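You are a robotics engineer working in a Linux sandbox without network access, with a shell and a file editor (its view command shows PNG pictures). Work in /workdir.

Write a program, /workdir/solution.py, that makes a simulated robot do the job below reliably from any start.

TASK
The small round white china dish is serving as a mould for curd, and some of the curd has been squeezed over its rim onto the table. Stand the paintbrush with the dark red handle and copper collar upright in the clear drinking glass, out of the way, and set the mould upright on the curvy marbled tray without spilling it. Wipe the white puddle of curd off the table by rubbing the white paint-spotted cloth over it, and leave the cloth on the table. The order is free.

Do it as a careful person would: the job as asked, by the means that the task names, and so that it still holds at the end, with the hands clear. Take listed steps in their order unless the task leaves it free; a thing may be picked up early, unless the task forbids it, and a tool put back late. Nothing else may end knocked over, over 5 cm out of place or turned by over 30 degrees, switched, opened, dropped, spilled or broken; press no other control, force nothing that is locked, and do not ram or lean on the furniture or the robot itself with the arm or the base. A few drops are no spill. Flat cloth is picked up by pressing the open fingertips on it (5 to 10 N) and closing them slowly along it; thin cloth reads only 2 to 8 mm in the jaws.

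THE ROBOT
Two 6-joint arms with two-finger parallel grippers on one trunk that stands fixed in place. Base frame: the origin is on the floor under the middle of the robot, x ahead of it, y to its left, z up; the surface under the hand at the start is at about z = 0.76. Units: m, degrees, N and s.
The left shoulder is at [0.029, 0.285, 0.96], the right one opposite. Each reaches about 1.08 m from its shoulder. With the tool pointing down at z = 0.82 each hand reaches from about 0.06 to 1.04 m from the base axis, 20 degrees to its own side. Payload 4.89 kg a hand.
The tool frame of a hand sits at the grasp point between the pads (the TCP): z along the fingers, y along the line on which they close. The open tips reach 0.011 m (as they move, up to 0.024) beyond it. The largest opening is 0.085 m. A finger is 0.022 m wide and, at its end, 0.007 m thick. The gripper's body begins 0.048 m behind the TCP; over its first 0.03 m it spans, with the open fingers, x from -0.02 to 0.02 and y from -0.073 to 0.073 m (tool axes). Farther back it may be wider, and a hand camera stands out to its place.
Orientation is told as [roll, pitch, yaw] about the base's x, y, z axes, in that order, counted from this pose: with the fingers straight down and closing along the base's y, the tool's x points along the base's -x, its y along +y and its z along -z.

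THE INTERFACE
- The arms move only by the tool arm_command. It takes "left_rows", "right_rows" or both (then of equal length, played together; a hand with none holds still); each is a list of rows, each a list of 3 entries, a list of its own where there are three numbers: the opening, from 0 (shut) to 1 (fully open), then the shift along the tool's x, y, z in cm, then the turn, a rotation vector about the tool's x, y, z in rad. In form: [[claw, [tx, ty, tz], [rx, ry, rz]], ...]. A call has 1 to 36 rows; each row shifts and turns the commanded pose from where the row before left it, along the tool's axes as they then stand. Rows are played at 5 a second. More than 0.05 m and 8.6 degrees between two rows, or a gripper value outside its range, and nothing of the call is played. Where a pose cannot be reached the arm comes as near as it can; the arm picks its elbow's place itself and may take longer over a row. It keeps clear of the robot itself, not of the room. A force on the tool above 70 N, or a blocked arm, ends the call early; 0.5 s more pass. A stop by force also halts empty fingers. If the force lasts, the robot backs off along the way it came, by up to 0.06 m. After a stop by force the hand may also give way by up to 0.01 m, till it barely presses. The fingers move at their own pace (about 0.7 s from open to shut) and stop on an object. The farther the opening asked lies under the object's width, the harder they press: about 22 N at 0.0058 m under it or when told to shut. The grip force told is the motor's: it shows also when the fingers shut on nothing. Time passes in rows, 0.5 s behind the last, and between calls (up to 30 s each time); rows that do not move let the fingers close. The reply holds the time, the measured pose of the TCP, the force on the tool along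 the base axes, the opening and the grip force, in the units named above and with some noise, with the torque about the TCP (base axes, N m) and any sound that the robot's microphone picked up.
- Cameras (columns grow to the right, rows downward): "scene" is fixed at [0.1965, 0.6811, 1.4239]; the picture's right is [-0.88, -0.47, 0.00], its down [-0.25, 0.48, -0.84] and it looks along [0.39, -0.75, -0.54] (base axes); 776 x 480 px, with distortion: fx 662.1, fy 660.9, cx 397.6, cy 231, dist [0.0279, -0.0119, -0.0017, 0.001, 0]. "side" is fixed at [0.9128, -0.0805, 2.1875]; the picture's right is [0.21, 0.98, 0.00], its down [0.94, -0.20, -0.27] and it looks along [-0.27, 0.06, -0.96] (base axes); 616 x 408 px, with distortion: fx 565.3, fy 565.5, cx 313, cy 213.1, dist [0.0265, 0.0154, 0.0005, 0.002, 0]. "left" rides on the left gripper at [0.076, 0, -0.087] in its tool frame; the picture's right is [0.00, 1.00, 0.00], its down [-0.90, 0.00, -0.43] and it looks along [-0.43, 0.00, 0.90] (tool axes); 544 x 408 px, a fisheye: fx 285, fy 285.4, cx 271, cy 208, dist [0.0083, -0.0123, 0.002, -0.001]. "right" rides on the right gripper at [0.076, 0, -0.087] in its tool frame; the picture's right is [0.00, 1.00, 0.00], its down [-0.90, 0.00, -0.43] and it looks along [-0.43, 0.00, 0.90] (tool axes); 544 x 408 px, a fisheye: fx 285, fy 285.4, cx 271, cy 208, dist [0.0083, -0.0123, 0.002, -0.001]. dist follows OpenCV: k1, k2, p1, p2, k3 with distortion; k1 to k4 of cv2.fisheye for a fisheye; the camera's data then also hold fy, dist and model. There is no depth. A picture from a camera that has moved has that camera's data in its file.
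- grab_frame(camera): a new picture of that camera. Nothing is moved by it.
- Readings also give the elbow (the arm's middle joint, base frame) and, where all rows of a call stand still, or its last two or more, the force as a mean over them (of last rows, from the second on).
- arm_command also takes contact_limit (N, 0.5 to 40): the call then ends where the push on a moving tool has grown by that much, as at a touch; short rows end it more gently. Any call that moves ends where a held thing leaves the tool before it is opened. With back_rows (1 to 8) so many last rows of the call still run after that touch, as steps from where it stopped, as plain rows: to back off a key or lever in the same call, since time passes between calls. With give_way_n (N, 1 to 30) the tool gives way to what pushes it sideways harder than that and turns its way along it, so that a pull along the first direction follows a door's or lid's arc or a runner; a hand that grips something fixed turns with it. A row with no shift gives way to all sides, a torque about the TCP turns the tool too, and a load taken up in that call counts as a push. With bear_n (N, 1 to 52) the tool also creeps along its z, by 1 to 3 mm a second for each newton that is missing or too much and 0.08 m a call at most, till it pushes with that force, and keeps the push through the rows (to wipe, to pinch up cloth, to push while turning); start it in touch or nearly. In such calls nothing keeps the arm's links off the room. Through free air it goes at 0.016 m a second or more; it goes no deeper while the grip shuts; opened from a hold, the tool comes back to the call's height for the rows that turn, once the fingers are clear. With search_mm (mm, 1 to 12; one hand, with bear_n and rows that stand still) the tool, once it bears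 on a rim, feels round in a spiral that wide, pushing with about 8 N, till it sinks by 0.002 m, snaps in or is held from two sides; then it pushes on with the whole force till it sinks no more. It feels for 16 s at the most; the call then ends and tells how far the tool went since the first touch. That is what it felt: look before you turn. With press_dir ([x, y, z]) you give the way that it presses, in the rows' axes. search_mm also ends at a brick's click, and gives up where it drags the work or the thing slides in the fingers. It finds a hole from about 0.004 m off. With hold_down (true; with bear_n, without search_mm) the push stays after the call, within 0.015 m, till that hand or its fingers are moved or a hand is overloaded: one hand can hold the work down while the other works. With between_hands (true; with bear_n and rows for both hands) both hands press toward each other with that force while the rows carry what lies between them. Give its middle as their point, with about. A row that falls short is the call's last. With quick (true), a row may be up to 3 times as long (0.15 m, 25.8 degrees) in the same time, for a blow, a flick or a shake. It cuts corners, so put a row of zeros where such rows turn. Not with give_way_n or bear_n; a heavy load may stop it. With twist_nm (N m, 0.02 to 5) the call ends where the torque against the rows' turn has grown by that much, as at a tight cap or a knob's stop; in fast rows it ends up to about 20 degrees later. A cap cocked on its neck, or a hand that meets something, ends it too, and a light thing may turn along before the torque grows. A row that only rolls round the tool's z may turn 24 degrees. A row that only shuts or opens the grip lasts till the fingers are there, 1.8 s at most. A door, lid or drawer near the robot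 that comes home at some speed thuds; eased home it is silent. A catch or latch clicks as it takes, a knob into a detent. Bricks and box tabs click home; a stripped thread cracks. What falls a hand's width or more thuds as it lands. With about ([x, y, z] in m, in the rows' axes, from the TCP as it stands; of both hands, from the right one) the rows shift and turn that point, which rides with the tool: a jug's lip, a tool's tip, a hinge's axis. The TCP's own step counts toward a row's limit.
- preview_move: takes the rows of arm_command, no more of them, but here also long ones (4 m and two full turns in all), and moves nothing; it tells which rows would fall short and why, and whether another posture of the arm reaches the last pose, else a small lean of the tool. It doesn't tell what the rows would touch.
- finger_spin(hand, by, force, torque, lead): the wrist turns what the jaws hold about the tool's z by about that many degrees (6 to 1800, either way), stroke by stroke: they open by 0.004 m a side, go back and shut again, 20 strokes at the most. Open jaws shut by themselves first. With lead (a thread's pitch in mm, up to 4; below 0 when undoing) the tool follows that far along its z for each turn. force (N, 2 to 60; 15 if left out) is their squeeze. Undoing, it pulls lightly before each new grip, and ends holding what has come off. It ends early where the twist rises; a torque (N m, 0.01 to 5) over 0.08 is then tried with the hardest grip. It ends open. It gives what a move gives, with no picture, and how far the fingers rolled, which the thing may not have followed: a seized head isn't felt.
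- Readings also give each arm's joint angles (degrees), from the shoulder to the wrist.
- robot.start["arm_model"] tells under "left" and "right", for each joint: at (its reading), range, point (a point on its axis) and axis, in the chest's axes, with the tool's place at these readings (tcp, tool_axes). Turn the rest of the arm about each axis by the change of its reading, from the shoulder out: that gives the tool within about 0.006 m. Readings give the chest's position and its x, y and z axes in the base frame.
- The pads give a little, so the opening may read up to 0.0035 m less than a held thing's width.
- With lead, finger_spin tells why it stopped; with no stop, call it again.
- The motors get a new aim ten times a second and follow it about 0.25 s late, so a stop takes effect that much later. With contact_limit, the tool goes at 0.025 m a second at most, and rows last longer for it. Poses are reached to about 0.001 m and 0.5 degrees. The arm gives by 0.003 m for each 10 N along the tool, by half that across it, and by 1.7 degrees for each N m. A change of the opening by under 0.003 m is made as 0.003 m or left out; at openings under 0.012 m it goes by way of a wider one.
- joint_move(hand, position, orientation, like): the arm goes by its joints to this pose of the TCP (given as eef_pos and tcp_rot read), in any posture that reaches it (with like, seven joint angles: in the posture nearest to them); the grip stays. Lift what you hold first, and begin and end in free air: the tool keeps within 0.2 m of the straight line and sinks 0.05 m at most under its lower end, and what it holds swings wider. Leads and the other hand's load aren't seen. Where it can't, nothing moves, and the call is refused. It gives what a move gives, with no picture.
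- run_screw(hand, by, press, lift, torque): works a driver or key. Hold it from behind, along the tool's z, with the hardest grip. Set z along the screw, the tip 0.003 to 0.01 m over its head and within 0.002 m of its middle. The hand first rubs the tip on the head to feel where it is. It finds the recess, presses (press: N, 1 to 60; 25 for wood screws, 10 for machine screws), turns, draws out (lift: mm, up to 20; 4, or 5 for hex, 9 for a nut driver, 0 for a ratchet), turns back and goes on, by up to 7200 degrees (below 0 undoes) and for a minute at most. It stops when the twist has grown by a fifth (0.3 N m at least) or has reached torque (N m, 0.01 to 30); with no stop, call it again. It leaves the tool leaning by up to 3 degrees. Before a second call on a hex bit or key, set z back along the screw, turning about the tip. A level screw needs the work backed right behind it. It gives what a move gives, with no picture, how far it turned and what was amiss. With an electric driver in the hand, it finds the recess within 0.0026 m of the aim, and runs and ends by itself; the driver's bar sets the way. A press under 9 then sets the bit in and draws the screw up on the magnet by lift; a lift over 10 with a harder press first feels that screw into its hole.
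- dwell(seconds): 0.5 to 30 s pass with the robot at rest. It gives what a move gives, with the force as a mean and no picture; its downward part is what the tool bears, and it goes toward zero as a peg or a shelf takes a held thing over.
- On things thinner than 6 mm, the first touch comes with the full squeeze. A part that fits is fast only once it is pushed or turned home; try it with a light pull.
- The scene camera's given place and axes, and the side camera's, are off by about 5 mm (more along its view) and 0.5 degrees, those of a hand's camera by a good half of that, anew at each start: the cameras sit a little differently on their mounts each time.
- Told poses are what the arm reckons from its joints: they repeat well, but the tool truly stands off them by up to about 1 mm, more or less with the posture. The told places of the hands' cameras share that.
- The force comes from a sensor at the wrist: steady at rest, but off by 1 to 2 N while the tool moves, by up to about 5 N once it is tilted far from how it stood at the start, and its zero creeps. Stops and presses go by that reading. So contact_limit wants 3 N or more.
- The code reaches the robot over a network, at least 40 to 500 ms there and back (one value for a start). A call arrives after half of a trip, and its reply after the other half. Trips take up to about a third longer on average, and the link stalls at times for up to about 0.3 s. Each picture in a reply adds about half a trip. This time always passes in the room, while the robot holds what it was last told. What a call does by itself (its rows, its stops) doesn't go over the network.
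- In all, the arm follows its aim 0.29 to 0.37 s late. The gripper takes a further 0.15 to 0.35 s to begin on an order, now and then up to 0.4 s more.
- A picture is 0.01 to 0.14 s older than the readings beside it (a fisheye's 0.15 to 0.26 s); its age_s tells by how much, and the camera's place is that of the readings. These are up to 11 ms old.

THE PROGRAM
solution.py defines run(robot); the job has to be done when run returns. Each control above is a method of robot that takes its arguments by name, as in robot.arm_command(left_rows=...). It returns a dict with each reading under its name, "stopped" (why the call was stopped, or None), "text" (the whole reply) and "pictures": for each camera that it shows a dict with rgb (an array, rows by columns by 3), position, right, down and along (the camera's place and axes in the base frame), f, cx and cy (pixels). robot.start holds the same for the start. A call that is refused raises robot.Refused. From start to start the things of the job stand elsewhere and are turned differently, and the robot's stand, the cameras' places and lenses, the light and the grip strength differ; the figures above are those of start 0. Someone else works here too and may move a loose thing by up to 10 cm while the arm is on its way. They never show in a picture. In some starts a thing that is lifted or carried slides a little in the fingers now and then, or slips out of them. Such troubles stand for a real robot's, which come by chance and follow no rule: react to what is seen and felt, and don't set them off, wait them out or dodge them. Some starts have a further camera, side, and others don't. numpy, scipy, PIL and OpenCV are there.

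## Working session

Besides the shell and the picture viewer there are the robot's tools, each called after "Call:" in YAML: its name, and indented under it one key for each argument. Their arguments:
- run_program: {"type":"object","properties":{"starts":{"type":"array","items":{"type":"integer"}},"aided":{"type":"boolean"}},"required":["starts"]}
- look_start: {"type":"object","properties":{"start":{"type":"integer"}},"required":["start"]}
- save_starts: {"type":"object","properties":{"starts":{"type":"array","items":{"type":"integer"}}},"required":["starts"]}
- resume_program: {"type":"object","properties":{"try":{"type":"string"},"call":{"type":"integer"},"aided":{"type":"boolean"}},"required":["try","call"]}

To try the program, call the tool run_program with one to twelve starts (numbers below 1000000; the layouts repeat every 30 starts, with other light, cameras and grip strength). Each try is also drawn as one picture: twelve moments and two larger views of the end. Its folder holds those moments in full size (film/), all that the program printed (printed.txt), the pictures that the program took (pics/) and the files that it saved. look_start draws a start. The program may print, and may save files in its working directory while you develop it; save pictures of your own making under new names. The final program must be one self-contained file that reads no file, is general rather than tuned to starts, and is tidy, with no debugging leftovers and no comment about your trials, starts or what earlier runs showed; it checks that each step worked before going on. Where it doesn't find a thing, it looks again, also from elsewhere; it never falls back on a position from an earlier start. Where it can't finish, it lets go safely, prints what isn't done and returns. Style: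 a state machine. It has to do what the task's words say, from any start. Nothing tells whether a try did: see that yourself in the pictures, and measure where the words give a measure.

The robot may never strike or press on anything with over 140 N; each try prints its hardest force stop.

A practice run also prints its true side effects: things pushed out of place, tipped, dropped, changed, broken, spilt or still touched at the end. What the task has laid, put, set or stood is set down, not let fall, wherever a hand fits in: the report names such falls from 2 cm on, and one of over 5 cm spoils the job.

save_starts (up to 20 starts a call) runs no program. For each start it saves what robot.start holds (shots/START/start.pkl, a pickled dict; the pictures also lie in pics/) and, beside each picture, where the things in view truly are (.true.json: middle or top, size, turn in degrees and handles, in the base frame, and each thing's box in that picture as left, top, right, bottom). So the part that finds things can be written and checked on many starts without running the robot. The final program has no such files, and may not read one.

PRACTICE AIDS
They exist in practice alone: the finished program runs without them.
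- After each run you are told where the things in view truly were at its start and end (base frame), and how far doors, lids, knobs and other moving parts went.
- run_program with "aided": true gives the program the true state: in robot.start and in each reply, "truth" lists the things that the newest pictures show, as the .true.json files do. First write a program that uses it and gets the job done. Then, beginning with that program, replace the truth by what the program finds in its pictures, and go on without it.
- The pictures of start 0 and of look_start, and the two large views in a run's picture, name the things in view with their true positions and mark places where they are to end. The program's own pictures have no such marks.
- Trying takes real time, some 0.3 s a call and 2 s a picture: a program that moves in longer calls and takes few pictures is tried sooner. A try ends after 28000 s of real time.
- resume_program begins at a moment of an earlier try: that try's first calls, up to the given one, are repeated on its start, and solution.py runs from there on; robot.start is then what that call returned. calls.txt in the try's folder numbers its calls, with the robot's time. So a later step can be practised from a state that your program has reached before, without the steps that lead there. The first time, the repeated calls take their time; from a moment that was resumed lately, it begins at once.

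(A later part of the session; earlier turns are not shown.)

Call:
run_program:
  starts: [30,32,33,35,36,37,38,39,40,41,42,43]
  aided: true

```text
start 30: the program ran to its end; ended at 453 s after 207 calls; force stops 0; side effects: glass tipped; spilled 136 ml or g; glass was pushed out of place; tray was pushed out of place; something was spilt; picture: runs/012_start30/film.png
truly, at the start (base frame, m): dark red round brush middle [0.796, 0.212, 0.782], turned -2.0 degrees; water glass middle [0.633, -0.165, 0.806], turned 172.0 degrees; china mixing dish middle [0.59, -0.28, 0.773], turned 65.0 degrees; marbled tray middle [0.851, 0.216, 0.77], turned -90.0 degrees; blotting cloth middle [0.638, 0.013, 0.763], its own corners [[0.546, 0.092, 0.763], [0.558, -0.075, 0.763], [0.725, -0.064, 0.766], [0.713, 0.102, 0.763]], 100% lying open; white table top [0.775, 0.4, 0.76], turned -90.0 degrees; brush tuft middle [0.883, -0.31, 0.919], turned to 0.0 degrees (shut 0.0, open 75.0); lamp black paint pan middle [0.587, 0.312, 0.766], turned -101.0 degrees; violet paint pan middle [0.625, 0.305, 0.766], turned -101.0 degrees; blue grey paint pan middle [0.594, 0.35, 0.766], turned -101.0 degrees; rose paint pan middle [0.632, 0.343, 0.766], turned -101.0 degrees; burnt sienna paint pan middle [0.601, 0.388, 0.766], turned -101.0 degrees; long-haired rigger brush middle [0.876, -0.243, 0.837], turned 95.0 degrees; scarlet paint pan middle [0.64, 0.381, 0.766], turned -101.0 degrees; fat wash brush middle [0.892, -0.259, 0.84], turned -153.0 degrees; folding palette middle [0.624, 0.403, 0.766], turned -101.0 degrees
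truly, at the end (base frame, m): dark red round brush middle [0.865, 0.393, 0.788], turned -20.0 degrees; water glass middle [0.827, 0.351, 0.806], turned -148.0 degrees; china mixing dish middle [0.877, 0.275, 0.778], turned 69.0 degrees; marbled tray middle [0.927, 0.237, 0.77], turned -135.0 degrees; blotting cloth middle [0.628, 0.106, 0.776], its own corners [[0.553, 0.077, 0.763], [0.66, 0.115, 0.767], [0.716, 0.083, 0.763], [0.587, 0.13, 0.763]], 39% lying open; white table top [0.775, 0.4, 0.76], turned -90.0 degrees; lamp black paint pan middle [0.586, 0.313, 0.766], turned -101.0 degrees; violet paint pan middle [0.625, 0.305, 0.766], turned -101.0 degrees; blue grey paint pan middle [0.594, 0.351, 0.766], turned -101.0 degrees; rose paint pan middle [0.632, 0.343, 0.766], turned -101.0 degrees
truly, parts that move: brush tuft turns from 0 (shut) to 75 (open) degrees: 0 at the start, 0 to 0.6 on the way, 0.6 at the end; palette lid turns from 0 (shut) to 180 (open) degrees: 180 at the start, 180 to 180 on the way, 180 at the end; pad cover turns from 0 (shut) to 184 (open) degrees: -0 at the start, -0 to -0 on the way, -0 at the end; brush tuft turns from 0 (shut) to 75 (open) degrees: 0 at the start, 0 to 0 on the way, 0 at the end; brush tuft turns from 0 (shut) to 75 (open) degrees: 0 at the start, 0 to 0 on the way, 0 at the end; brush tuft turns from 0 (shut) to 75 (open) degrees: 0 at the start, 0 to 0 on the way, 0 at the end; brush tuft turns from 0 (shut) to 75 (open) degrees: -0 at the start, -0 to -0 on the way, -0 at the end; brush tuft turns from 0 (shut) to 75 (open) degrees: 0 at the start, 0 to 0 on the way, 0 at the end
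lean 39
lean 38
lean 38
lean 38
lean 39

start 32: the program ran to its end; ended at 255 s after 119 calls; force stops 0; side effects: none; picture: runs/012_start32/film.png
truly, at the start (base frame, m): dark red round brush middle [0.796, 0.162, 0.782], turned -2.0 degrees; water glass middle [0.927, -0.046, 0.806], turned 163.0 degrees; china mixing dish middle [0.403, -0.229, 0.773], turned 67.0 degrees; marbled tray middle [0.851, 0.166, 0.77], turned -90.0 degrees; blotting cloth middle [0.638, -0.037, 0.763], its own corners [[0.546, 0.042, 0.763], [0.558, -0.125, 0.763], [0.725, -0.114, 0.766], [0.713, 0.052, 0.763]], 100% lying open; white table top [0.775, 0.35, 0.76], turned -90.0 degrees; blue grey paint pan middle [0.594, 0.3, 0.766], turned -101.0 degrees; rose paint pan middle [0.632, 0.293, 0.766], turned -101.0 degrees; lamp black paint pan middle [0.587, 0.262, 0.766], turned -101.0 degrees; burnt sienna paint pan middle [0.601, 0.338, 0.766], turned -101.0 degrees; violet paint pan middle [0.625, 0.255, 0.766], turned -101.0 degrees; scarlet paint pan middle [0.64, 0.331, 0.766], turned -101.0 degrees; brush tuft middle [0.882, -0.36, 0.919], turned to 0.0 degrees (shut 0.0, open 75.0); folding palette middle [0.624, 0.353, 0.766], turned -101.0 degrees; sap green paint pan middle [0.608, 0.376, 0.766], turned -101.0 degrees; orange paint pan middle [0.647, 0.368, 0.766], turned -101.0 degrees
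truly, at the end (base frame, m): dark red round brush middle [0.895, -0.034, 0.86], turned -94.0 degrees; water glass middle [0.927, -0.046, 0.806], turned 163.0 degrees; china mixing dish middle [0.805, 0.166, 0.778], turned 66.0 degrees; marbled tray middle [0.851, 0.166, 0.77], turned -90.0 degrees; blotting cloth middle [0.639, -0.015, 0.772], its own corners [[0.555, 0.039, 0.763], [0.623, -0.079, 0.763], [0.686, -0.062, 0.765], [0.707, -0.009, 0.763]], 50% lying open; white table top [0.775, 0.35, 0.76], turned -90.0 degrees; lamp black paint pan middle [0.587, 0.262, 0.766], turned -101.0 degrees; violet paint pan middle [0.625, 0.255, 0.766], turned -101.0 degrees; brush tuft middle [0.885, -0.029, 0.954], turned to -0.0 degrees (shut 0.0, open 75.0); blue grey paint pan middle [0.594, 0.3, 0.766], turned -101.0 degrees
truly, parts that move: brush tuft turns from 0 (shut) to 75 (open) degrees: 0 at the start, 0 to 0.6 on the way, -0 at the end; palette lid turns from 0 (shut) to 180 (open) degrees: 180 at the start, 180 to 180 on the way, 180 at the end; pad cover turns from 0 (shut) to 184 (open) degrees: -0 at the start, -0 to -0 on the way, -0 at the end; water mister trigger turns from 0 (shut) to 20 (open) degrees: -0 at the start, -0 to -0 on the way, -0 at the end; brush tuft turns from 0 (shut) to 75 (open) degrees: -0 at the start, -0 to -0 on the way, -0 at the end; brush tuft turns from 0 (shut) to 75 (open) degrees: 0.6 at the start, 0.6 to 0.6 on the way, 0.6 at the end; brush tuft turns from 0 (shut) to 75 (open) degrees: 0 at the start, 0 to 0 on the way, 0 at the end; clip jaw turns from -4 (shut) to 24 (open) degrees: -1.8 at the start, -1.8 to -1.8 on the way, -1.8 at the end
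lean 7

start 33: the program ran to its end; ended at 287 s after 119 calls; force stops 0; side effects: none; picture: runs/012_start33/film.png
truly, at the start (base frame, m): dark red round brush middle [0.796, 0.162, 0.782], turned -2.0 degrees; water glass middle [0.862, -0.171, 0.806], turned -146.0 degrees; china mixing dish middle [0.382, -0.231, 0.773], turned 173.0 degrees; marbled tray middle [0.851, 0.166, 0.77], turned -90.0 degrees; blotting cloth middle [0.638, -0.037, 0.763], its own corners [[0.546, 0.042, 0.763], [0.558, -0.125, 0.763], [0.725, -0.114, 0.766], [0.713, 0.052, 0.763]], 100% lying open; white table top [0.775, 0.35, 0.76], turned -90.0 degrees; lamp black paint pan middle [0.587, 0.262, 0.766], turned -101.0 degrees; violet paint pan middle [0.625, 0.255, 0.766], turned -101.0 degrees; blue grey paint pan middle [0.594, 0.3, 0.766], turned -101.0 degrees; rose paint pan middle [0.632, 0.293, 0.766], turned -101.0 degrees; burnt sienna paint pan middle [0.601, 0.338, 0.766], turned -101.0 degrees; scarlet paint pan middle [0.64, 0.331, 0.766], turned -101.0 degrees; folding palette middle [0.624, 0.353, 0.766], turned -101.0 degrees; sap green paint pan middle [0.608, 0.376, 0.766], turned -101.0 degrees; brush tuft middle [0.882, -0.36, 0.919], turned to 0.0 degrees (shut 0.0, open 75.0); orange paint pan middle [0.647, 0.368, 0.766], turned -101.0 degrees
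truly, at the end (base frame, m): dark red round brush middle [0.833, -0.154, 0.86], turned -111.0 degrees; water glass middle [0.862, -0.171, 0.806], turned -146.0 degrees; china mixing dish middle [0.805, 0.166, 0.778], turned 172.0 degrees; marbled tray middle [0.851, 0.166, 0.77], turned -90.0 degrees; blotting cloth middle [0.636, -0.007, 0.773], its own corners [[0.574, 0.018, 0.763], [0.607, -0.059, 0.763], [0.678, -0.062, 0.765], [0.7, -0.011, 0.764]], 42% lying open; white table top [0.775, 0.35, 0.76], turned -90.0 degrees; brush tuft middle [0.825, -0.15, 0.954], turned to -0.0 degrees (shut 0.0, open 75.0); lamp black paint pan middle [0.587, 0.262, 0.766], turned -101.0 degrees; violet paint pan middle [0.625, 0.255, 0.766], turned -101.0 degrees; blue grey paint pan middle [0.594, 0.3, 0.766], turned -101.0 degrees
truly, parts that move: brush tuft turns from 0 (shut) to 75 (open) degrees: 0 at the start, 0 to 0.6 on the way, -0 at the end; palette lid turns from 0 (shut) to 180 (open) degrees: 180 at the start, 180 to 180 on the way, 180 at the end; pad cover turns from 0 (shut) to 184 (open) degrees: -0 at the start, -0 to -0 on the way, -0 at the end; brush tuft turns from 0 (shut) to 75 (open) degrees: 0.6 at the start, 0.6 to 0.6 on the way, 0.6 at the end; brush tuft turns from 0 (shut) to 75 (open) degrees: 0.2 at the start, 0.2 to 0.2 on the way, 0.2 at the end; brush tuft turns from 0 (shut) to 75 (open) degrees: 0 at the start, 0 to 0 on the way, 0 at the end; water mister trigger turns from 0 (shut) to 20 (open) degrees: -0 at the start, -0 to -0 on the way, -0 at the end; brush tuft turns from 0 (shut) to 75 (open) degrees: -0 at the start, -0 to -0 on the way, -0 at the end
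lean 6

start 35: the program ran to its end; ended at 281 s after 141 calls; force stops 0; side effects: none; picture: runs/012_start35/film.png
truly, at the start (base frame, m): dark red round brush middle [0.846, 0.162, 0.782], turned -2.0 degrees; water glass middle [0.663, -0.193, 0.806], turned -115.0 degrees; china mixing dish middle [0.417, -0.157, 0.773], turned 77.0 degrees; marbled tray middle [0.901, 0.166, 0.77], turned -90.0 degrees; blotting cloth middle [0.688, -0.037, 0.763], its own corners [[0.596, 0.042, 0.763], [0.608, -0.125, 0.763], [0.775, -0.114, 0.766], [0.763, 0.052, 0.763]], 100% lying open; white table top [0.825, 0.35, 0.76], turned -90.0 degrees; lamp black paint pan middle [0.637, 0.262, 0.766], turned -101.0 degrees; violet paint pan middle [0.675, 0.255, 0.766], turned -101.0 degrees; blue grey paint pan middle [0.644, 0.3, 0.766], turned -101.0 degrees; rose paint pan middle [0.682, 0.293, 0.766], turned -101.0 degrees; burnt sienna paint pan middle [0.651, 0.338, 0.766], turned -101.0 degrees; scarlet paint pan middle [0.69, 0.331, 0.766], turned -101.0 degrees; folding palette middle [0.674, 0.353, 0.766], turned -101.0 degrees; sap green paint pan middle [0.658, 0.376, 0.766], turned -101.0 degrees; orange paint pan middle [0.697, 0.368, 0.766], turned -101.0 degrees; palette lid middle [0.763, 0.336, 0.762], turned to 180.0 degrees (shut 0.0, open 180.0)
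truly, at the end (base frame, m): dark red round brush middle [0.635, -0.173, 0.861], turned -117.0 degrees; water glass middle [0.663, -0.193, 0.806], turned -115.0 degrees; china mixing dish middle [0.855, 0.165, 0.778], turned 84.0 degrees; marbled tray middle [0.901, 0.166, 0.77], turned -90.0 degrees; blotting cloth middle [0.688, -0.037, 0.771], its own corners [[0.591, -0.001, 0.763], [0.646, -0.089, 0.763], [0.735, -0.087, 0.765], [0.752, -0.005, 0.764]], 53% lying open; white table top [0.825, 0.35, 0.76], turned -90.0 degrees; brush tuft middle [0.629, -0.169, 0.955], turned to -0.0 degrees (shut 0.0, open 75.0); lamp black paint pan middle [0.637, 0.262, 0.766], turned -101.0 degrees; violet paint pan middle [0.675, 0.255, 0.766], turned -101.0 degrees; blue grey paint pan middle [0.644, 0.3, 0.766], turned -101.0 degrees; rose paint pan middle [0.682, 0.293, 0.766], turned -101.0 degrees
truly, parts that move: palette lid turns from 0 (shut) to 180 (open) degrees: 180 at the start, 180 to 180 on the way, 180 at the end; brush tuft turns from 0 (shut) to 75 (open) degrees: 0 at the start, 0 to 0.6 on the way, -0 at the end; pad cover turns from 0 (shut) to 184 (open) degrees: -0 at the start, -0 to -0 on the way, -0 at the end; brush tuft turns from 0 (shut) to 75 (open) degrees: -0 at the start, -0 to -0 on the way, -0 at the end; brush tuft turns from 0 (shut) to 75 (open) degrees: 0 at the start, 0 to 0 on the way, 0 at the end; brush tuft turns from 0 (shut) to 75 (open) degrees: -0 at the start, -0 to -0 on the way, -0 at the end; brush tuft turns from 0 (shut) to 75 (open) degrees: -0 at the start, -0 to -0 on the way, -0 at the end; brush tuft turns from 0 (shut) to 75 (open) degrees: -0 at the start, -0 to -0 on the way, -0 at the end
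lean 39
lean 5

start 36: the program ran to its end; ended at 272 s after 119 calls; force stops 0; side effects: none; picture: runs/012_start36/film.png
truly, at the start (base frame, m): dark red round brush middle [0.796, 0.162, 0.782], turned -2.0 degrees; water glass middle [0.868, -0.173, 0.806], turned -70.0 degrees; china mixing dish middle [0.548, -0.345, 0.773], turned 69.0 degrees; marbled tray middle [0.851, 0.166, 0.77], turned -90.0 degrees; blotting cloth middle [0.638, -0.037, 0.763], its own corners [[0.546, 0.042, 0.763], [0.558, -0.125, 0.763], [0.725, -0.114, 0.766], [0.713, 0.052, 0.763]], 100% lying open; white table top [0.775, 0.35, 0.76], turned -90.0 degrees; lamp black paint pan middle [0.587, 0.262, 0.766], turned -101.0 degrees; violet paint pan middle [0.625, 0.255, 0.766], turned -101.0 degrees; blue grey paint pan middle [0.594, 0.3, 0.766], turned -101.0 degrees; rose paint pan middle [0.632, 0.293, 0.766], turned -101.0 degrees; burnt sienna paint pan middle [0.601, 0.338, 0.766], turned -101.0 degrees; scarlet paint pan middle [0.64, 0.331, 0.766], turned -101.0 degrees; folding palette middle [0.624, 0.353, 0.766], turned -101.0 degrees; sap green paint pan middle [0.608, 0.376, 0.766], turned -101.0 degrees; orange paint pan middle [0.647, 0.368, 0.766], turned -101.0 degrees; turquoise paint pan middle [0.616, 0.414, 0.766], turned -101.0 degrees
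truly, at the end (base frame, m): dark red round brush middle [0.839, -0.156, 0.86], turned -106.0 degrees; water glass middle [0.868, -0.173, 0.806], turned -70.0 degrees; china mixing dish middle [0.805, 0.166, 0.778], turned 68.0 degrees; marbled tray middle [0.851, 0.166, 0.77], turned -90.0 degrees; blotting cloth middle [0.642, -0.041, 0.774], its own corners [[0.547, -0.008, 0.763], [0.599, -0.079, 0.762], [0.687, -0.073, 0.764], [0.708, -0.024, 0.764]], 47% lying open; white table top [0.775, 0.35, 0.76], turned -90.0 degrees; brush tuft middle [0.831, -0.153, 0.954], turned to -0.0 degrees (shut 0.0, open 75.0); lamp black paint pan middle [0.587, 0.262, 0.766], turned -101.0 degrees; violet paint pan middle [0.625, 0.255, 0.766], turned -101.0 degrees; blue grey paint pan middle [0.594, 0.3, 0.766], turned -101.0 degrees
truly, parts that move: brush tuft turns from 0 (shut) to 75 (open) degrees: 0 at the start, 0 to 0 on the way, -0 at the end; palette lid turns from 0 (shut) to 180 (open) degrees: 180 at the start, 180 to 180 on the way, 180 at the end; pad cover turns from 0 (shut) to 184 (open) degrees: -0 at the start, -0 to -0 on the way, -0 at the end; water mister trigger turns from 0 (shut) to 20 (open) degrees: -0 at the start, -0 to -0 on the way, -0 at the end; brush tuft turns from 0 (shut) to 75 (open) degrees: 0.6 at the start, 0.6 to 0.6 on the way, 0.6 at the end; brush tuft turns from 0 (shut) to 75 (open) degrees: 0 at the start, 0 to 0 on the way, 0 at the end; brush tuft turns from 0 (shut) to 75 (open) degrees: -0 at the start, -0 to -0 on the way, -0 at the end; brush tuft turns from 0 (shut) to 75 (open) degrees: 0.2 at the start, 0.2 to 0.2 on the way, 0.2 at the end
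lean 6

start 37: the program ran to its end; ended at 278 s after 141 calls; force stops 0; side effects: none; picture: runs/012_start37/film.png
truly, at the start (base frame, m): dark red round brush middle [0.796, 0.112, 0.782], turned -2.0 degrees; water glass middle [0.926, -0.031, 0.806], turned -4.0 degrees; china mixing dish middle [0.559, -0.232, 0.773], turned 168.0 degrees; marbled tray middle [0.851, 0.116, 0.77], turned -90.0 degrees; blotting cloth middle [0.638, -0.087, 0.763], its own corners [[0.546, -0.008, 0.763], [0.558, -0.175, 0.763], [0.725, -0.164, 0.766], [0.713, 0.002, 0.763]], 100% lying open; white table top [0.775, 0.3, 0.76], turned -90.0 degrees; lamp black paint pan middle [0.587, 0.212, 0.766], turned -101.0 degrees; blue grey paint pan middle [0.594, 0.25, 0.766], turned -101.0 degrees; violet paint pan middle [0.625, 0.205, 0.766], turned -101.0 degrees; burnt sienna paint pan middle [0.601, 0.288, 0.766], turned -101.0 degrees; rose paint pan middle [0.632, 0.243, 0.766], turned -101.0 degrees; scarlet paint pan middle [0.64, 0.281, 0.766], turned -101.0 degrees; folding palette middle [0.624, 0.303, 0.766], turned -101.0 degrees; sap green paint pan middle [0.608, 0.326, 0.766], turned -101.0 degrees; orange paint pan middle [0.647, 0.318, 0.766], turned -101.0 degrees; turquoise paint pan middle [0.616, 0.364, 0.766], turned -101.0 degrees
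truly, at the end (base frame, m): dark red round brush middle [0.894, -0.02, 0.859], turned -109.0 degrees; water glass middle [0.926, -0.031, 0.806], turned -4.0 degrees; china mixing dish middle [0.806, 0.115, 0.778], turned 169.0 degrees; marbled tray middle [0.851, 0.116, 0.77], turned -90.0 degrees; blotting cloth middle [0.64, -0.087, 0.772], its own corners [[0.56, -0.041, 0.763], [0.583, -0.131, 0.763], [0.701, -0.139, 0.765], [0.705, -0.058, 0.763]], 53% lying open; white table top [0.775, 0.3, 0.76], turned -90.0 degrees; lamp black paint pan middle [0.587, 0.212, 0.766], turned -101.0 degrees; brush tuft middle [0.872, -0.014, 0.95], turned to 0.0 degrees (shut 0.0, open 75.0); violet paint pan middle [0.625, 0.205, 0.766], turned -101.0 degrees; blue grey paint pan middle [0.594, 0.25, 0.766], turned -101.0 degrees
truly, parts that move: palette lid turns from 0 (shut) to 180 (open) degrees: 180 at the start, 180 to 180 on the way, 180 at the end; pad cover turns from 0 (shut) to 184 (open) degrees: -0 at the start, -0 to -0 on the way, -0 at the end; brush tuft turns from 0 (shut) to 75 (open) degrees: 0 at the start, 0 to 0.6 on the way, 0 at the end; brush tuft turns from 0 (shut) to 75 (open) degrees: -0 at the start, -0 to -0 on the way, -0 at the end; brush tuft turns from 0 (shut) to 75 (open) degrees: 0.6 at the start, 0.6 to 0.6 on the way, 0.6 at the end; brush tuft turns from 0 (shut) to 75 (open) degrees: -0 at the start, -0 to -0 on the way, -0 at the end; brush tuft turns from 0 (shut) to 75 (open) degrees: 0 at the start, 0 to 0 on the way, 0 at the end; brush tuft turns from 0 (shut) to 75 (open) degrees: 0 at the start, 0 to 0 on the way, 0 at the end
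lean 38
lean 14

start 38: the program ran to its end; ended at 262 s after 119 calls; force stops 0; side effects: none; picture: runs/012_start38/film.png
truly, at the start (base frame, m): dark red round brush middle [0.796, 0.162, 0.782], turned -2.0 degrees; water glass middle [0.882, -0.089, 0.806], turned 121.0 degrees; china mixing dish middle [0.32, -0.336, 0.773], turned 108.0 degrees; marbled tray middle [0.851, 0.166, 0.77], turned -90.0 degrees; blotting cloth middle [0.638, -0.037, 0.763], its own corners [[0.546, 0.042, 0.763], [0.558, -0.125, 0.763], [0.725, -0.114, 0.766], [0.713, 0.052, 0.763]], 100% lying open; white table top [0.775, 0.35, 0.76], turned -90.0 degrees; violet paint pan middle [0.625, 0.255, 0.766], turned -101.0 degrees; lamp black paint pan middle [0.587, 0.262, 0.766], turned -101.0 degrees; rose paint pan middle [0.632, 0.293, 0.766], turned -101.0 degrees; blue grey paint pan middle [0.594, 0.3, 0.766], turned -101.0 degrees; scarlet paint pan middle [0.64, 0.331, 0.766], turned -101.0 degrees; burnt sienna paint pan middle [0.601, 0.338, 0.766], turned -101.0 degrees; folding palette middle [0.624, 0.353, 0.766], turned -101.0 degrees; palette lid middle [0.713, 0.336, 0.762], turned to 180.0 degrees (shut 0.0, open 180.0); orange paint pan middle [0.647, 0.368, 0.766], turned -101.0 degrees; black round brush middle [0.805, 0.294, 0.774], turned -57.0 degrees
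truly, at the end (base frame, m): dark red round brush middle [0.852, -0.074, 0.861], turned -114.0 degrees; water glass middle [0.882, -0.089, 0.806], turned 121.0 degrees; china mixing dish middle [0.805, 0.166, 0.778], turned 107.0 degrees; marbled tray middle [0.851, 0.166, 0.77], turned -90.0 degrees; blotting cloth middle [0.643, -0.035, 0.773], its own corners [[0.555, 0.01, 0.763], [0.608, -0.096, 0.763], [0.688, -0.084, 0.766], [0.703, -0.005, 0.764]], 52% lying open; white table top [0.775, 0.35, 0.76], turned -90.0 degrees; brush tuft middle [0.844, -0.071, 0.955], turned to -0.0 degrees (shut 0.0, open 75.0); lamp black paint pan middle [0.587, 0.262, 0.766], turned -101.0 degrees; violet paint pan middle [0.625, 0.255, 0.766], turned -101.0 degrees; blue grey paint pan middle [0.594, 0.3, 0.766], turned -101.0 degrees; rose paint pan middle [0.632, 0.293, 0.766], turned -101.0 degrees
truly, parts that move: palette lid turns from 0 (shut) to 180 (open) degrees: 180 at the start, 180 to 180 on the way, 180 at the end; pad cover turns from 0 (shut) to 184 (open) degrees: -0 at the start, -0 to -0 on the way, -0 at the end; brush tuft turns from 0 (shut) to 75 (open) degrees: 0 at the start, 0 to 0.6 on the way, -0 at the end; brush tuft turns from 0 (shut) to 75 (open) degrees: 0.6 at the start, 0.6 to 0.6 on the way, 0.6 at the end; brush tuft turns from 0 (shut) to 75 (open) degrees: 0 at the start, 0 to 0 on the way, 0 at the end; brush tuft turns from 0 (shut) to 75 (open) degrees: -0 at the start, -0 to -0 on the way, -0 at the end; clip jaw turns from -4 (shut) to 24 (open) degrees: -1.8 at the start, -1.8 to -1.8 on the way, -1.8 at the end
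lean 5

start 39: the program ran to its end; ended at 286 s after 118 calls; force stops 0; side effects: none; picture: runs/012_start39/film.png
truly, at the start (base frame, m): dark red round brush middle [0.746, 0.112, 0.782], turned -2.0 degrees; water glass middle [0.681, -0.336, 0.806], turned 80.0 degrees; china mixing dish middle [0.486, -0.369, 0.773], turned -35.0 degrees; marbled tray middle [0.801, 0.116, 0.77], turned -90.0 degrees; blotting cloth middle [0.588, -0.087, 0.763], its own corners [[0.496, -0.008, 0.763], [0.508, -0.175, 0.763], [0.675, -0.164, 0.766], [0.663, 0.002, 0.763]], 100% lying open; white table top [0.725, 0.3, 0.76], turned -90.0 degrees; violet paint pan middle [0.575, 0.205, 0.766], turned -101.0 degrees; lamp black paint pan middle [0.537, 0.212, 0.766], turned -101.0 degrees; rose paint pan middle [0.582, 0.243, 0.766], turned -101.0 degrees; blue grey paint pan middle [0.544, 0.25, 0.766], turned -101.0 degrees; scarlet paint pan middle [0.59, 0.281, 0.766], turned -101.0 degrees; burnt sienna paint pan middle [0.551, 0.288, 0.766], turned -101.0 degrees; folding palette middle [0.574, 0.303, 0.766], turned -101.0 degrees; orange paint pan middle [0.597, 0.318, 0.766], turned -101.0 degrees; sap green paint pan middle [0.558, 0.326, 0.766], turned -101.0 degrees; palette lid middle [0.663, 0.286, 0.762], turned to 180.0 degrees (shut 0.0, open 180.0)
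truly, at the end (base frame, m): dark red round brush middle [0.706, -0.337, 0.843], turned 6.0 degrees; water glass middle [0.681, -0.336, 0.806], turned 80.0 degrees; china mixing dish middle [0.755, 0.116, 0.778], turned -31.0 degrees; marbled tray middle [0.801, 0.116, 0.77], turned -90.0 degrees; blotting cloth middle [0.589, -0.09, 0.771], its own corners [[0.492, -0.065, 0.763], [0.543, -0.143, 0.763], [0.627, -0.152, 0.764], [0.658, -0.073, 0.763]], 53% lying open; white table top [0.725, 0.3, 0.76], turned -90.0 degrees; lamp black paint pan middle [0.537, 0.212, 0.766], turned -101.0 degrees; violet paint pan middle [0.575, 0.205, 0.766], turned -101.0 degrees; blue grey paint pan middle [0.544, 0.25, 0.766], turned -101.0 degrees
truly, parts that move: palette lid turns from 0 (shut) to 180 (open) degrees: 180 at the start, 180 to 180 on the way, 180 at the end; pad cover turns from 0 (shut) to 184 (open) degrees: -0 at the start, -0 to -0 on the way, -0 at the end; brush tuft turns from 0 (shut) to 75 (open) degrees: 0.6 at the start, 0.6 to 0.6 on the way, 0.6 at the end; brush tuft turns from 0 (shut) to 75 (open) degrees: 0 at the start, 0 to 0 on the way, 0 at the end; brush tuft turns from 0 (shut) to 75 (open) degrees: 0 at the start, 0 to 0.6 on the way, 0 at the end; brush tuft turns from 0 (shut) to 75 (open) degrees: 0.2 at the start, 0.2 to 0.2 on the way, 0.2 at the end; water mister trigger turns from 0 (shut) to 20 (open) degrees: -0 at the start, -0 to -0 on the way, -0 at the end; brush tuft turns from 0 (shut) to 75 (open) degrees: 0.2 at the start, 0.2 to 0.2 on the way, 0.2 at the end
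lean 38

start 40: the program ran to its end; ended at 241 s after 119 calls; force stops 0; side effects: none; picture: runs/012_start40/film.png
truly, at the start (base frame, m): dark red round brush middle [0.846, 0.162, 0.782], turned -2.0 degrees; water glass middle [0.867, -0.115, 0.806], turned -93.0 degrees; china mixing dish middle [0.407, -0.338, 0.773], turned -77.0 degrees; marbled tray middle [0.901, 0.166, 0.77], turned -90.0 degrees; blotting cloth middle [0.688, -0.037, 0.763], its own corners [[0.596, 0.042, 0.763], [0.608, -0.125, 0.763], [0.775, -0.114, 0.766], [0.763, 0.052, 0.763]], 100% lying open; white table top [0.825, 0.35, 0.76], turned -90.0 degrees; brush tuft middle [0.932, -0.36, 0.919], turned to 0.0 degrees (shut 0.0, open 75.0); long-haired rigger brush middle [0.926, -0.293, 0.837], turned 95.0 degrees; lamp black paint pan middle [0.637, 0.262, 0.766], turned -101.0 degrees; fat wash brush middle [0.942, -0.309, 0.84], turned -153.0 degrees; blue grey paint pan middle [0.644, 0.3, 0.766], turned -101.0 degrees; violet paint pan middle [0.675, 0.255, 0.766], turned -101.0 degrees; fine detail brush middle [0.95, -0.284, 0.837], turned -41.0 degrees; rose paint pan middle [0.682, 0.293, 0.766], turned -101.0 degrees; burnt sienna paint pan middle [0.651, 0.338, 0.766], turned -101.0 degrees
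truly, at the end (base frame, m): dark red round brush middle [0.837, -0.1, 0.861], turned -116.0 degrees; water glass middle [0.867, -0.115, 0.806], turned -93.0 degrees; china mixing dish middle [0.855, 0.165, 0.778], turned -57.0 degrees; marbled tray middle [0.901, 0.166, 0.77], turned -90.0 degrees; blotting cloth middle [0.696, -0.035, 0.77], its own corners [[0.595, -0.021, 0.763], [0.667, -0.09, 0.763], [0.738, -0.075, 0.765], [0.753, -0.023, 0.764]], 50% lying open; white table top [0.825, 0.35, 0.76], turned -90.0 degrees; brush tuft middle [0.83, -0.096, 0.955], turned to -0.0 degrees (shut 0.0, open 75.0); lamp black paint pan middle [0.637, 0.262, 0.766], turned -101.0 degrees; violet paint pan middle [0.675, 0.255, 0.766], turned -101.0 degrees; blue grey paint pan middle [0.644, 0.3, 0.766], turned -101.0 degrees; rose paint pan middle [0.682, 0.293, 0.766], turned -101.0 degrees
truly, parts that move: brush tuft turns from 0 (shut) to 75 (open) degrees: 0 at the start, 0 to 0.6 on the way, -0 at the end; palette lid turns from 0 (shut) to 180 (open) degrees: 180 at the start, 180 to 180 on the way, 180 at the end; pad cover turns from 0 (shut) to 184 (open) degrees: -0 at the start, -0 to -0 on the way, -0 at the end; brush tuft turns from 0 (shut) to 75 (open) degrees: 0.2 at the start, 0.2 to 0.2 on the way, 0.2 at the end; brush tuft turns from 0 (shut) to 75 (open) degrees: 0 at the start, 0 to 0 on the way, 0 at the end; brush tuft turns from 0 (shut) to 75 (open) degrees: 0.6 at the start, 0.6 to 0.6 on the way, 0.6 at the end; brush tuft turns from 0 (shut) to 75 (open) degrees: -0 at the start, -0 to -0 on the way, -0 at the end; brush tuft turns from 0 (shut) to 75 (open) degrees: 0 at the start, 0 to 0 on the way, 0 at the end
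lean 5

start 41: the program ran to its end; ended at 297 s after 119 calls; force stops 0; side effects: none; picture: runs/012_start41/film.png
truly, at the start (base frame, m): dark red round brush middle [0.846, 0.162, 0.782], turned -2.0 degrees; water glass middle [0.819, -0.249, 0.806], turned 77.0 degrees; china mixing dish middle [0.401, -0.181, 0.773], turned 80.0 degrees; marbled tray middle [0.901, 0.166, 0.77], turned -90.0 degrees; blotting cloth middle [0.688, -0.037, 0.763], its own corners [[0.596, 0.042, 0.763], [0.608, -0.125, 0.763], [0.775, -0.114, 0.766], [0.763, 0.052, 0.763]], 100% lying open; white table top [0.825, 0.35, 0.76], turned -90.0 degrees; lamp black paint pan middle [0.637, 0.262, 0.766], turned -101.0 degrees; brush tuft middle [0.932, -0.36, 0.919], turned to 0.0 degrees (shut 0.0, open 75.0); violet paint pan middle [0.675, 0.255, 0.766], turned -101.0 degrees; blue grey paint pan middle [0.644, 0.3, 0.766], turned -101.0 degrees; rose paint pan middle [0.682, 0.293, 0.766], turned -101.0 degrees; long-haired rigger brush middle [0.926, -0.293, 0.837], turned 95.0 degrees; burnt sienna paint pan middle [0.651, 0.338, 0.766], turned -101.0 degrees; scarlet paint pan middle [0.69, 0.331, 0.766], turned -101.0 degrees; fat wash brush middle [0.942, -0.309, 0.84], turned -153.0 degrees; folding palette middle [0.674, 0.353, 0.766], turned -101.0 degrees
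truly, at the end (base frame, m): dark red round brush middle [0.792, -0.23, 0.86], turned -124.0 degrees; water glass middle [0.819, -0.249, 0.806], turned 77.0 degrees; china mixing dish middle [0.856, 0.165, 0.778], turned 91.0 degrees; marbled tray middle [0.901, 0.166, 0.77], turned -90.0 degrees; blotting cloth middle [0.698, -0.03, 0.772], its own corners [[0.6, -0.01, 0.763], [0.653, -0.066, 0.764], [0.745, -0.076, 0.765], [0.758, -0.014, 0.763]], 50% lying open; white table top [0.825, 0.35, 0.76], turned -90.0 degrees; lamp black paint pan middle [0.637, 0.262, 0.766], turned -101.0 degrees; violet paint pan middle [0.675, 0.255, 0.766], turned -101.0 degrees; blue grey paint pan middle [0.644, 0.3, 0.766], turned -101.0 degrees; rose paint pan middle [0.682, 0.293, 0.766], turned -101.0 degrees
truly, parts that move: brush tuft turns from 0 (shut) to 75 (open) degrees: 0 at the start, 0 to 0.6 on the way, 0 at the end; palette lid turns from 0 (shut) to 180 (open) degrees: 180 at the start, 180 to 180 on the way, 180 at the end; pad cover turns from 0 (shut) to 184 (open) degrees: -0 at the start, -0 to -0 on the way, -0 at the end; brush tuft turns from 0 (shut) to 75 (open) degrees: 0.6 at the start, 0.6 to 0.6 on the way, 0.6 at the end; brush tuft turns from 0 (shut) to 75 (open) degrees: 0.2 at the start, 0.2 to 0.2 on the way, 0.2 at the end; brush tuft turns from 0 (shut) to 75 (open) degrees: 0 at the start, 0 to 0 on the way, 0 at the end; water mister trigger turns from 0 (shut) to 20 (open) degrees: -0 at the start, -0 to -0 on the way, -0 at the end; brush tuft turns from 0 (shut) to 75 (open) degrees: 0 at the start, 0 to 0 on the way, 0 at the end
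lean 5

start 42: the program ran to its end; ended at 115 s after 69 calls; force stops 0; side effects: none; picture: runs/012_start42/film.png
truly, at the start (base frame, m): dark red round brush middle [0.796, 0.162, 0.782], turned -2.0 degrees; water glass middle [0.792, -0.107, 0.806], turned -74.0 degrees; china mixing dish middle [0.589, -0.305, 0.773], turned -109.0 degrees; marbled tray middle [0.851, 0.166, 0.77], turned -90.0 degrees; blotting cloth middle [0.638, -0.037, 0.763], its own corners [[0.546, 0.042, 0.763], [0.558, -0.125, 0.763], [0.725, -0.114, 0.766], [0.713, 0.052, 0.763]], 100% lying open; white table top [0.775, 0.35, 0.76], turned -90.0 degrees; violet paint pan middle [0.625, 0.255, 0.766], turned -101.0 degrees; lamp black paint pan middle [0.587, 0.262, 0.766], turned -101.0 degrees; rose paint pan middle [0.632, 0.293, 0.766], turned -101.0 degrees; blue grey paint pan middle [0.594, 0.3, 0.766], turned -101.0 degrees; scarlet paint pan middle [0.64, 0.331, 0.766], turned -101.0 degrees; burnt sienna paint pan middle [0.601, 0.338, 0.766], turned -101.0 degrees; folding palette middle [0.624, 0.353, 0.766], turned -101.0 degrees; orange paint pan middle [0.647, 0.368, 0.766], turned -101.0 degrees; sap green paint pan middle [0.608, 0.376, 0.766], turned -101.0 degrees; brush tuft middle [0.882, -0.36, 0.919], turned to 0.0 degrees (shut 0.0, open 75.0)
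truly, at the end (base frame, m): dark red round brush middle [0.762, -0.091, 0.86], turned -111.0 degrees; water glass middle [0.792, -0.107, 0.806], turned -74.0 degrees; china mixing dish middle [0.626, -0.224, 0.773], turned -110.0 degrees; marbled tray middle [0.851, 0.166, 0.77], turned -90.0 degrees; blotting cloth middle [0.638, -0.037, 0.763], its own corners [[0.546, 0.042, 0.763], [0.558, -0.125, 0.763], [0.725, -0.114, 0.766], [0.713, 0.052, 0.763]], 100% lying open; white table top [0.775, 0.35, 0.76], turned -90.0 degrees; brush tuft middle [0.754, -0.085, 0.954], turned to -0.0 degrees (shut 0.0, open 75.0); long-haired rigger brush middle [0.876, -0.293, 0.837], turned 95.0 degrees; brush tuft middle [0.882, -0.36, 0.919], turned to 0.0 degrees (shut 0.0, open 75.0); fine detail brush middle [0.9, -0.284, 0.837], turned -41.0 degrees; fat wash brush middle [0.892, -0.309, 0.84], turned -153.0 degrees; brush pot middle [0.89, -0.295, 0.812], turned -90.0 degrees; indigo ink cap middle [1.01, -0.17, 0.812], turned -90.0 degrees; indigo ink bottle middle [1.01, -0.17, 0.787], turned -90.0 degrees
truly, parts that move: brush tuft turns from 0 (shut) to 75 (open) degrees: 0 at the start, 0 to 0.6 on the way, 0 at the end; palette lid turns from 0 (shut) to 180 (open) degrees: 180 at the start, 180 to 180 on the way, 180 at the end; pad cover turns from 0 (shut) to 184 (open) degrees: -0 at the start, -0 to -0 on the way, -0 at the end; brush tuft turns from 0 (shut) to 75 (open) degrees: 0.6 at the start, 0.6 to 0.6 on the way, 0.6 at the end; brush tuft turns from 0 (shut) to 75 (open) degrees: 0.2 at the start, 0.2 to 0.2 on the way, 0.2 at the end; brush tuft turns from 0 (shut) to 75 (open) degrees: 0 at the start, 0 to 0 on the way, 0 at the end; brush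 tuft turns from 0 (shut) to 75 (open) degrees: -0 at the start, -0 to -0 on the way, -0 at the end
lean 7
Setback: the dish slipped out of the fingers
Not done: the mould is not on the tray
Not done: the puddle is not wiped up

start 43: the program ran to its end; ended at 225 s after 119 calls; force stops 0; side effects: none; picture: runs/012_start43/film.png
truly, at the start (base frame, m): dark red round brush middle [0.846, 0.162, 0.782], turned -2.0 degrees; water glass middle [0.89, -0.083, 0.806], turned -85.0 degrees; china mixing dish middle [0.578, -0.286, 0.773], turned 112.0 degrees; marbled tray middle [0.901, 0.166, 0.77], turned -90.0 degrees; blotting cloth middle [0.688, -0.037, 0.763], its own corners [[0.596, 0.042, 0.763], [0.608, -0.125, 0.763], [0.775, -0.114, 0.766], [0.763, 0.052, 0.763]], 100% lying open; white table top [0.825, 0.35, 0.76], turned -90.0 degrees; lamp black paint pan middle [0.637, 0.262, 0.766], turned -101.0 degrees; blue grey paint pan middle [0.644, 0.3, 0.766], turned -101.0 degrees; violet paint pan middle [0.675, 0.255, 0.766], turned -101.0 degrees; rose paint pan middle [0.682, 0.293, 0.766], turned -101.0 degrees; burnt sienna paint pan middle [0.651, 0.338, 0.766], turned -101.0 degrees; brush tuft middle [0.879, -0.267, 0.915], turned to 0.6 degrees (shut 0.0, open 75.0); scarlet paint pan middle [0.69, 0.331, 0.766], turned -101.0 degrees; sap green paint pan middle [0.658, 0.376, 0.766], turned -101.0 degrees; folding palette middle [0.674, 0.353, 0.766], turned -101.0 degrees
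truly, at the end (base frame, m): dark red round brush middle [0.859, -0.069, 0.86], turned -114.0 degrees; water glass middle [0.89, -0.083, 0.806], turned -85.0 degrees; china mixing dish middle [0.855, 0.166, 0.778], turned 122.0 degrees; marbled tray middle [0.901, 0.166, 0.77], turned -90.0 degrees; blotting cloth middle [0.69, -0.044, 0.773], its own corners [[0.596, 0.002, 0.763], [0.65, -0.088, 0.763], [0.747, -0.063, 0.764], [0.761, 0.009, 0.763]], 50% lying open; white table top [0.825, 0.35, 0.76], turned -90.0 degrees; brush tuft middle [0.851, -0.066, 0.954], turned to 0.0 degrees (shut 0.0, open 75.0); lamp black paint pan middle [0.637, 0.262, 0.766], turned -101.0 degrees; violet paint pan middle [0.675, 0.255, 0.766], turned -101.0 degrees; blue grey paint pan middle [0.644, 0.3, 0.766], turned -101.0 degrees; brush tuft middle [0.879, -0.267, 0.915], turned to 0.6 degrees (shut 0.0, open 75.0); rose paint pan middle [0.682, 0.293, 0.766], turned -101.0 degrees
truly, parts that move: brush tuft turns from 0 (shut) to 75 (open) degrees: 0.6 at the start, 0 to 0.6 on the way, 0.6 at the end; palette lid turns from 0 (shut) to 180 (open) degrees: 180 at the start, 180 to 180 on the way, 180 at the end; brush tuft turns from 0 (shut) to 75 (open) degrees: 0.6 at the start, 0.6 to 0.6 on the way, 0.6 at the end; brush tuft turns from 0 (shut) to 75 (open) degrees: 0 at the start, 0 to 0 on the way, 0 at the end; pad cover turns from 0 (shut) to 184 (open) degrees: -0 at the start, -0 to -0 on the way, -0 at the end; brush tuft turns from 0 (shut) to 75 (open) degrees: 0 at the start, 0 to 0 on the way, 0 at the end; brush tuft turns from 0 (shut) to 75 (open) degrees: 0.2 at the start, 0.2 to 0.2 on the way, 0.2 at the end; brush tuft turns from 0 (shut) to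 75 (open) degrees: 0 at the start, 0 to 0 on the way, 0 at the end
lean 6
```

```bash
cd /workdir; cat > dev/moves.py <<'E'
import re,sys,glob,numpy as np
for d in sorted(glob.glob('/workdir/runs/'+sys.argv[1])):
    last={}; out=[]; tcp=None; prevw=''
    for line in open(d+'/trace.txt'):
        if '|' not in line: continue
        n,w=line.split()[:2]
        m=re.search(r't\d+ \[([^\]]*)\]',line)
        if m: tcp=np.array(eval(m.group(1)))
        for k,v in re.findall(r' (\w\w)\[([-\d.,]+)\]',line.split('|')[1]):
            p=np.array(eval(v))
            if k in last and np.linalg.norm(p-last[k])>0.008 and tcp is not None:
                carried={'br':'brush','di':'dish','cl':('wipe','pinch_cloth/move','cloth')}.get(k,'zzz')
                if isinstance(carried,str): carried=(carried,)
                if not(any(c in w.split('/')[0] for c in carried) and np.linalg.norm(p-tcp)<0.11): out.append('%s@%s %s %s->%s'%(k,n,w.split('/')[0],last[k],p))
            last[k]=p
    print(d.split('/')[-1],out[:4])
E
python3 dev/moves.py '01[12]_*'; grep -E "carry_dish|pick_dish/(feel|shut)" runs/012_start42/trace.txt | cut -c1-250;  grep -E "carry_dish|pick_dish/(feel|shut)" runs/012_start30/trace.txt | cut -c1-250; grep -h -c "held thing left" runs/012*/trace.txt | xargs
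```

```text
011_start31 ['br@70 stand_brush [0.802 0.065 0.859]->[0.811 0.062 0.843]']
011_start34 ['br@48 stand_brush [ 0.965 -0.042  0.852]->[ 0.972 -0.044  0.843]']
012_start30 ['br@48 stand_brush [ 0.607 -0.145  0.854]->[ 0.613 -0.151  0.842]', 'br@70 stand_brush [ 0.607 -0.143  0.859]->[ 0.612 -0.152  0.843]', 'br@92 stand_brush [ 0.606 -0.144  0.858]->[ 0.614 -0.149  0.843]', 'br@114 stand_brush [ 0.606 -0.144  0.858]->[ 0.613 -0.151  0.843]']
012_start32 []
012_start33 []
012_start35 ['br@48 stand_brush [ 0.639 -0.174  0.852]->[ 0.644 -0.178  0.842]']
012_start36 []
012_start37 ['br@48 stand_brush [ 0.896 -0.021  0.853]->[ 0.903 -0.023  0.843]']
012_start38 []
012_start39 ['br@47 stand_brush [ 0.664 -0.307  0.86 ]->[ 0.706 -0.337  0.843]']
012_start40 []
012_start41 []
012_start42 []
012_start43 []
62 pick_dish/feel l n5 {'contact_limit': 3.0} t105 [0.6035, -0.2638, 0.8008] [-12.1, 0.0, -20.0] F[0.9, 0.8, 0.3] w0.0256 g0 q[40, 61, 0, 50, 115, 79, 20]  | br[0.762,-0.091,0.86]7 gl[0.792,-0.107,0.806]0 di[0.589,-0.305,0.773]0 tr[0.851,0.166,0.77]0
63 pick_dish/shut l n1  t106 [0.6036, -0.2637, 0.8009] [-12.0, 0.0, -20.0] F[1.0, 0.5, 0.5] w0.0056 g22 q[40, 61, 0, 50, 114, 79, 20]  | br[0.762,-0.091,0.86]7 gl[0.792,-0.107,0.806]0 di[0.589,-0.305,0.773]0 tr[0.851,0.166,0.77]0 cl[0.638,-0.037,0.76
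64 pick_dish/shut l n2  t107 [0.6036, -0.2637, 0.8009] [-12.0, 0.0, -20.0] F[1.3, 0.9, 0.4] w0.0056 g22 q[40, 61, 0, 50, 114, 79, 20]  | br[0.762,-0.091,0.86]7 gl[0.792,-0.107,0.806]0 di[0.589,-0.305,0.773]0 tr[0.851,0.166,0.77]0 cl[0.638,-0.037,0.76
66 carry_dish/move l n7  t110 [0.6046, -0.2644, 0.8341] [-12.0, 0.0, -20.0] F[0.9, 0.2, -1.2] w0.0056 g22 q[40, 59, 0, 48, 111, 79, 20]  | br[0.762,-0.091,0.86]7 gl[0.792,-0.107,0.806]0 di[0.589,-0.306,0.806]0 tr[0.851,0.166,0.77]0 cl[0.638,-0.037,0.
67 carry_dish/look LOOK left | br[0.762,-0.091,0.86]7 gl[0.792,-0.107,0.806]0 di[0.589,-0.306,0.806]0 tr[0.851,0.166,0.77]0 cl[0.638,-0.037,0.763]
68 carry_dish/move l n12  t112 [0.6512, -0.1627, 0.834] [-12.2, 0.0, -20.0] F[1.0, 0.4, 0.2] w0.0000 g19 q[32, 53, 0, 60, 115, 78, 12] stopped in row 8 (left hand): the held thing left the tool; the commanded pose is now the measured one | br[0.762,-
151 pick_dish/feel l n5 {'contact_limit': 3.0} t296 [0.5575, -0.2521, 0.801] [-12.1, -0.1, 49.9] F[0.6, 1.3, 0.8] w0.0260 g0 q[45, 53, 0, 67, 132, 91, 94]  | br[0.619,-0.145,0.842]39 gl[0.633,-0.165,0.806]0 di[0.59,-0.28,0.773]0 tr[0.851,0.216,0.77]0
152 pick_dish/shut l n1  t298 [0.5574, -0.2521, 0.8008] [-12.1, -0.1, 49.9] F[0.3, 1.3, 0.7] w0.0052 g26 q[45, 53, 0, 67, 132, 91, 94]  | br[0.619,-0.145,0.842]39 gl[0.633,-0.165,0.806]0 di[0.591,-0.28,0.773]0 tr[0.851,0.216,0.77]0 cl[0.638,0.013,0.7
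153 pick_dish/shut l n2  t300 [0.5574, -0.2521, 0.8008] [-12.1, -0.1, 49.9] F[0.2, 1.2, 0.8] w0.0052 g26 q[45, 53, 0, 67, 132, 91, 94]  | br[0.619,-0.145,0.842]39 gl[0.633,-0.165,0.806]0 di[0.591,-0.28,0.773]0 tr[0.851,0.216,0.77]0 cl[0.638,0.013,0.7
155 carry_dish/move l n7  t303 [0.556, -0.2519, 0.8337] [-12.0, -0.1, 49.9] F[0.6, 0.7, -1.8] w0.0052 g26 q[45, 51, 0, 67, 129, 91, 94]  | br[0.619,-0.145,0.842]39 gl[0.633,-0.165,0.806]0 di[0.589,-0.28,0.806]0 tr[0.851,0.216,0.77]0 cl[0.638,0.013,0.
156 carry_dish/look LOOK left | br[0.619,-0.145,0.842]39 gl[0.633,-0.165,0.806]0 di[0.589,-0.28,0.806]0 tr[0.851,0.216,0.77]0 cl[0.638,0.013,0.763]
157 carry_dish/move l n12  t307 [0.6276, -0.089, 0.8343] [-12.0, 0.1, 50.2] F[-0.2, -0.7, -1.6] w0.0052 g26 q[31, 42, 0, 84, 137, 88, 82]  | br[0.663,-0.022,0.842]39 gl[0.679,-0.039,0.806]0 di[0.661,-0.117,0.807]0 tr[0.851,0.216,0.77]0 cl[0.641,0.039
158 carry_dish/look LOOK left | br[0.663,-0.022,0.842]39 gl[0.679,-0.039,0.806]0 di[0.661,-0.117,0.807]0 tr[0.851,0.216,0.77]0 cl[0.641,0.039,0.766]
159 carry_dish/move l n12  t311 [0.6981, 0.0757, 0.8354] [-12.0, 0.0, 50.3] F[-0.7, 0.5, -0.4] w0.0052 g26 q[16, 37, 0, 91, 140, 85, 67]  | br[0.695,0.13,0.842]39 gl[0.719,0.127,0.806]0 di[0.731,0.048,0.808]0 tr[0.851,0.216,0.77]0 cl[0.623,0.106,0.76
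160 carry_dish/look LOOK left | br[0.695,0.13,0.842]39 gl[0.719,0.127,0.806]0 di[0.731,0.048,0.808]0 tr[0.851,0.216,0.77]0 cl[0.623,0.106,0.768]
161 carry_dish/move l n13  t315 [0.7721, 0.2434, 0.8351] [-11.9, -0.1, 49.8] F[-1.1, -1.4, 0.3] w0.0052 g26 q[1, 39, 0, 89, 136, 83, 51]  | br[0.8,0.32,0.842]52 gl[0.781,0.293,0.813]15 di[0.805,0.216,0.807]0 tr[0.915,0.243,0.771]1 cl[0.629,0.101,0.76
162 carry_dish/look LOOK left | br[0.8,0.32,0.842]52 gl[0.781,0.293,0.813]15 di[0.805,0.215,0.807]0 tr[0.915,0.243,0.771]1 cl[0.629,0.101,0.763]
163 carry_dish/move l n15  t320 [0.8488, 0.2985, 0.8259] [-11.2, -0.8, 49.9] F[0.6, -7.9, 19.2] w0.0052 g26 q[-3, 47, 0, 74, 130, 83, 47]  | br[0.855,0.395,0.815]90 gl[0.835,0.355,0.814]57 di[0.882,0.271,0.798]1 tr[0.927,0.237,0.77]0 cl[0.629,0.101,0
164 carry_dish/feel l n14 {'contact_limit': 3.0} t321 [0.8493, 0.299, 0.8262] [-11.6, -0.4, 50.0] F[0.2, -1.6, 1.9] w0.0052 g26 q[-3, 47, 0, 74, 130, 82, 47] stopped in row 3 (left hand): the force on the tool changed by as much as was asked; the com
165 carry_dish/release/set_opening l n4  t324 [0.8498, 0.298, 0.8282] [-11.7, -0.2, 50.0] F[1.2, -2.0, 2.7] w0.0175 g0 q[-3, 47, 0, 74, 130, 82, 47]  | br[0.856,0.397,0.812]90 gl[0.832,0.357,0.814]59 di[0.877,0.275,0.778]0 tr[0.927,0.237,0.77]0 cl[0.
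166 carry_dish/move l n10  t327 [0.8339, 0.3128, 0.9137] [-12.1, 0.1, 50.0] F[0.8, 0.2, -0.5] w0.0179 g0 q[-5, 39, 0, 74, 122, 82, 46]  | br[0.863,0.393,0.79]93 gl[0.828,0.352,0.807]71 di[0.877,0.275,0.778]0 tr[0.927,0.237,0.77]0 cl[0.629,0.101,0.763
167 carry_dish/look LOOK left | br[0.863,0.393,0.79]93 gl[0.828,0.352,0.807]71 di[0.877,0.275,0.778]0 tr[0.927,0.237,0.77]0 cl[0.629,0.101,0.763]
0 0 0 0 0 0 0 0 0 0 2 0
```

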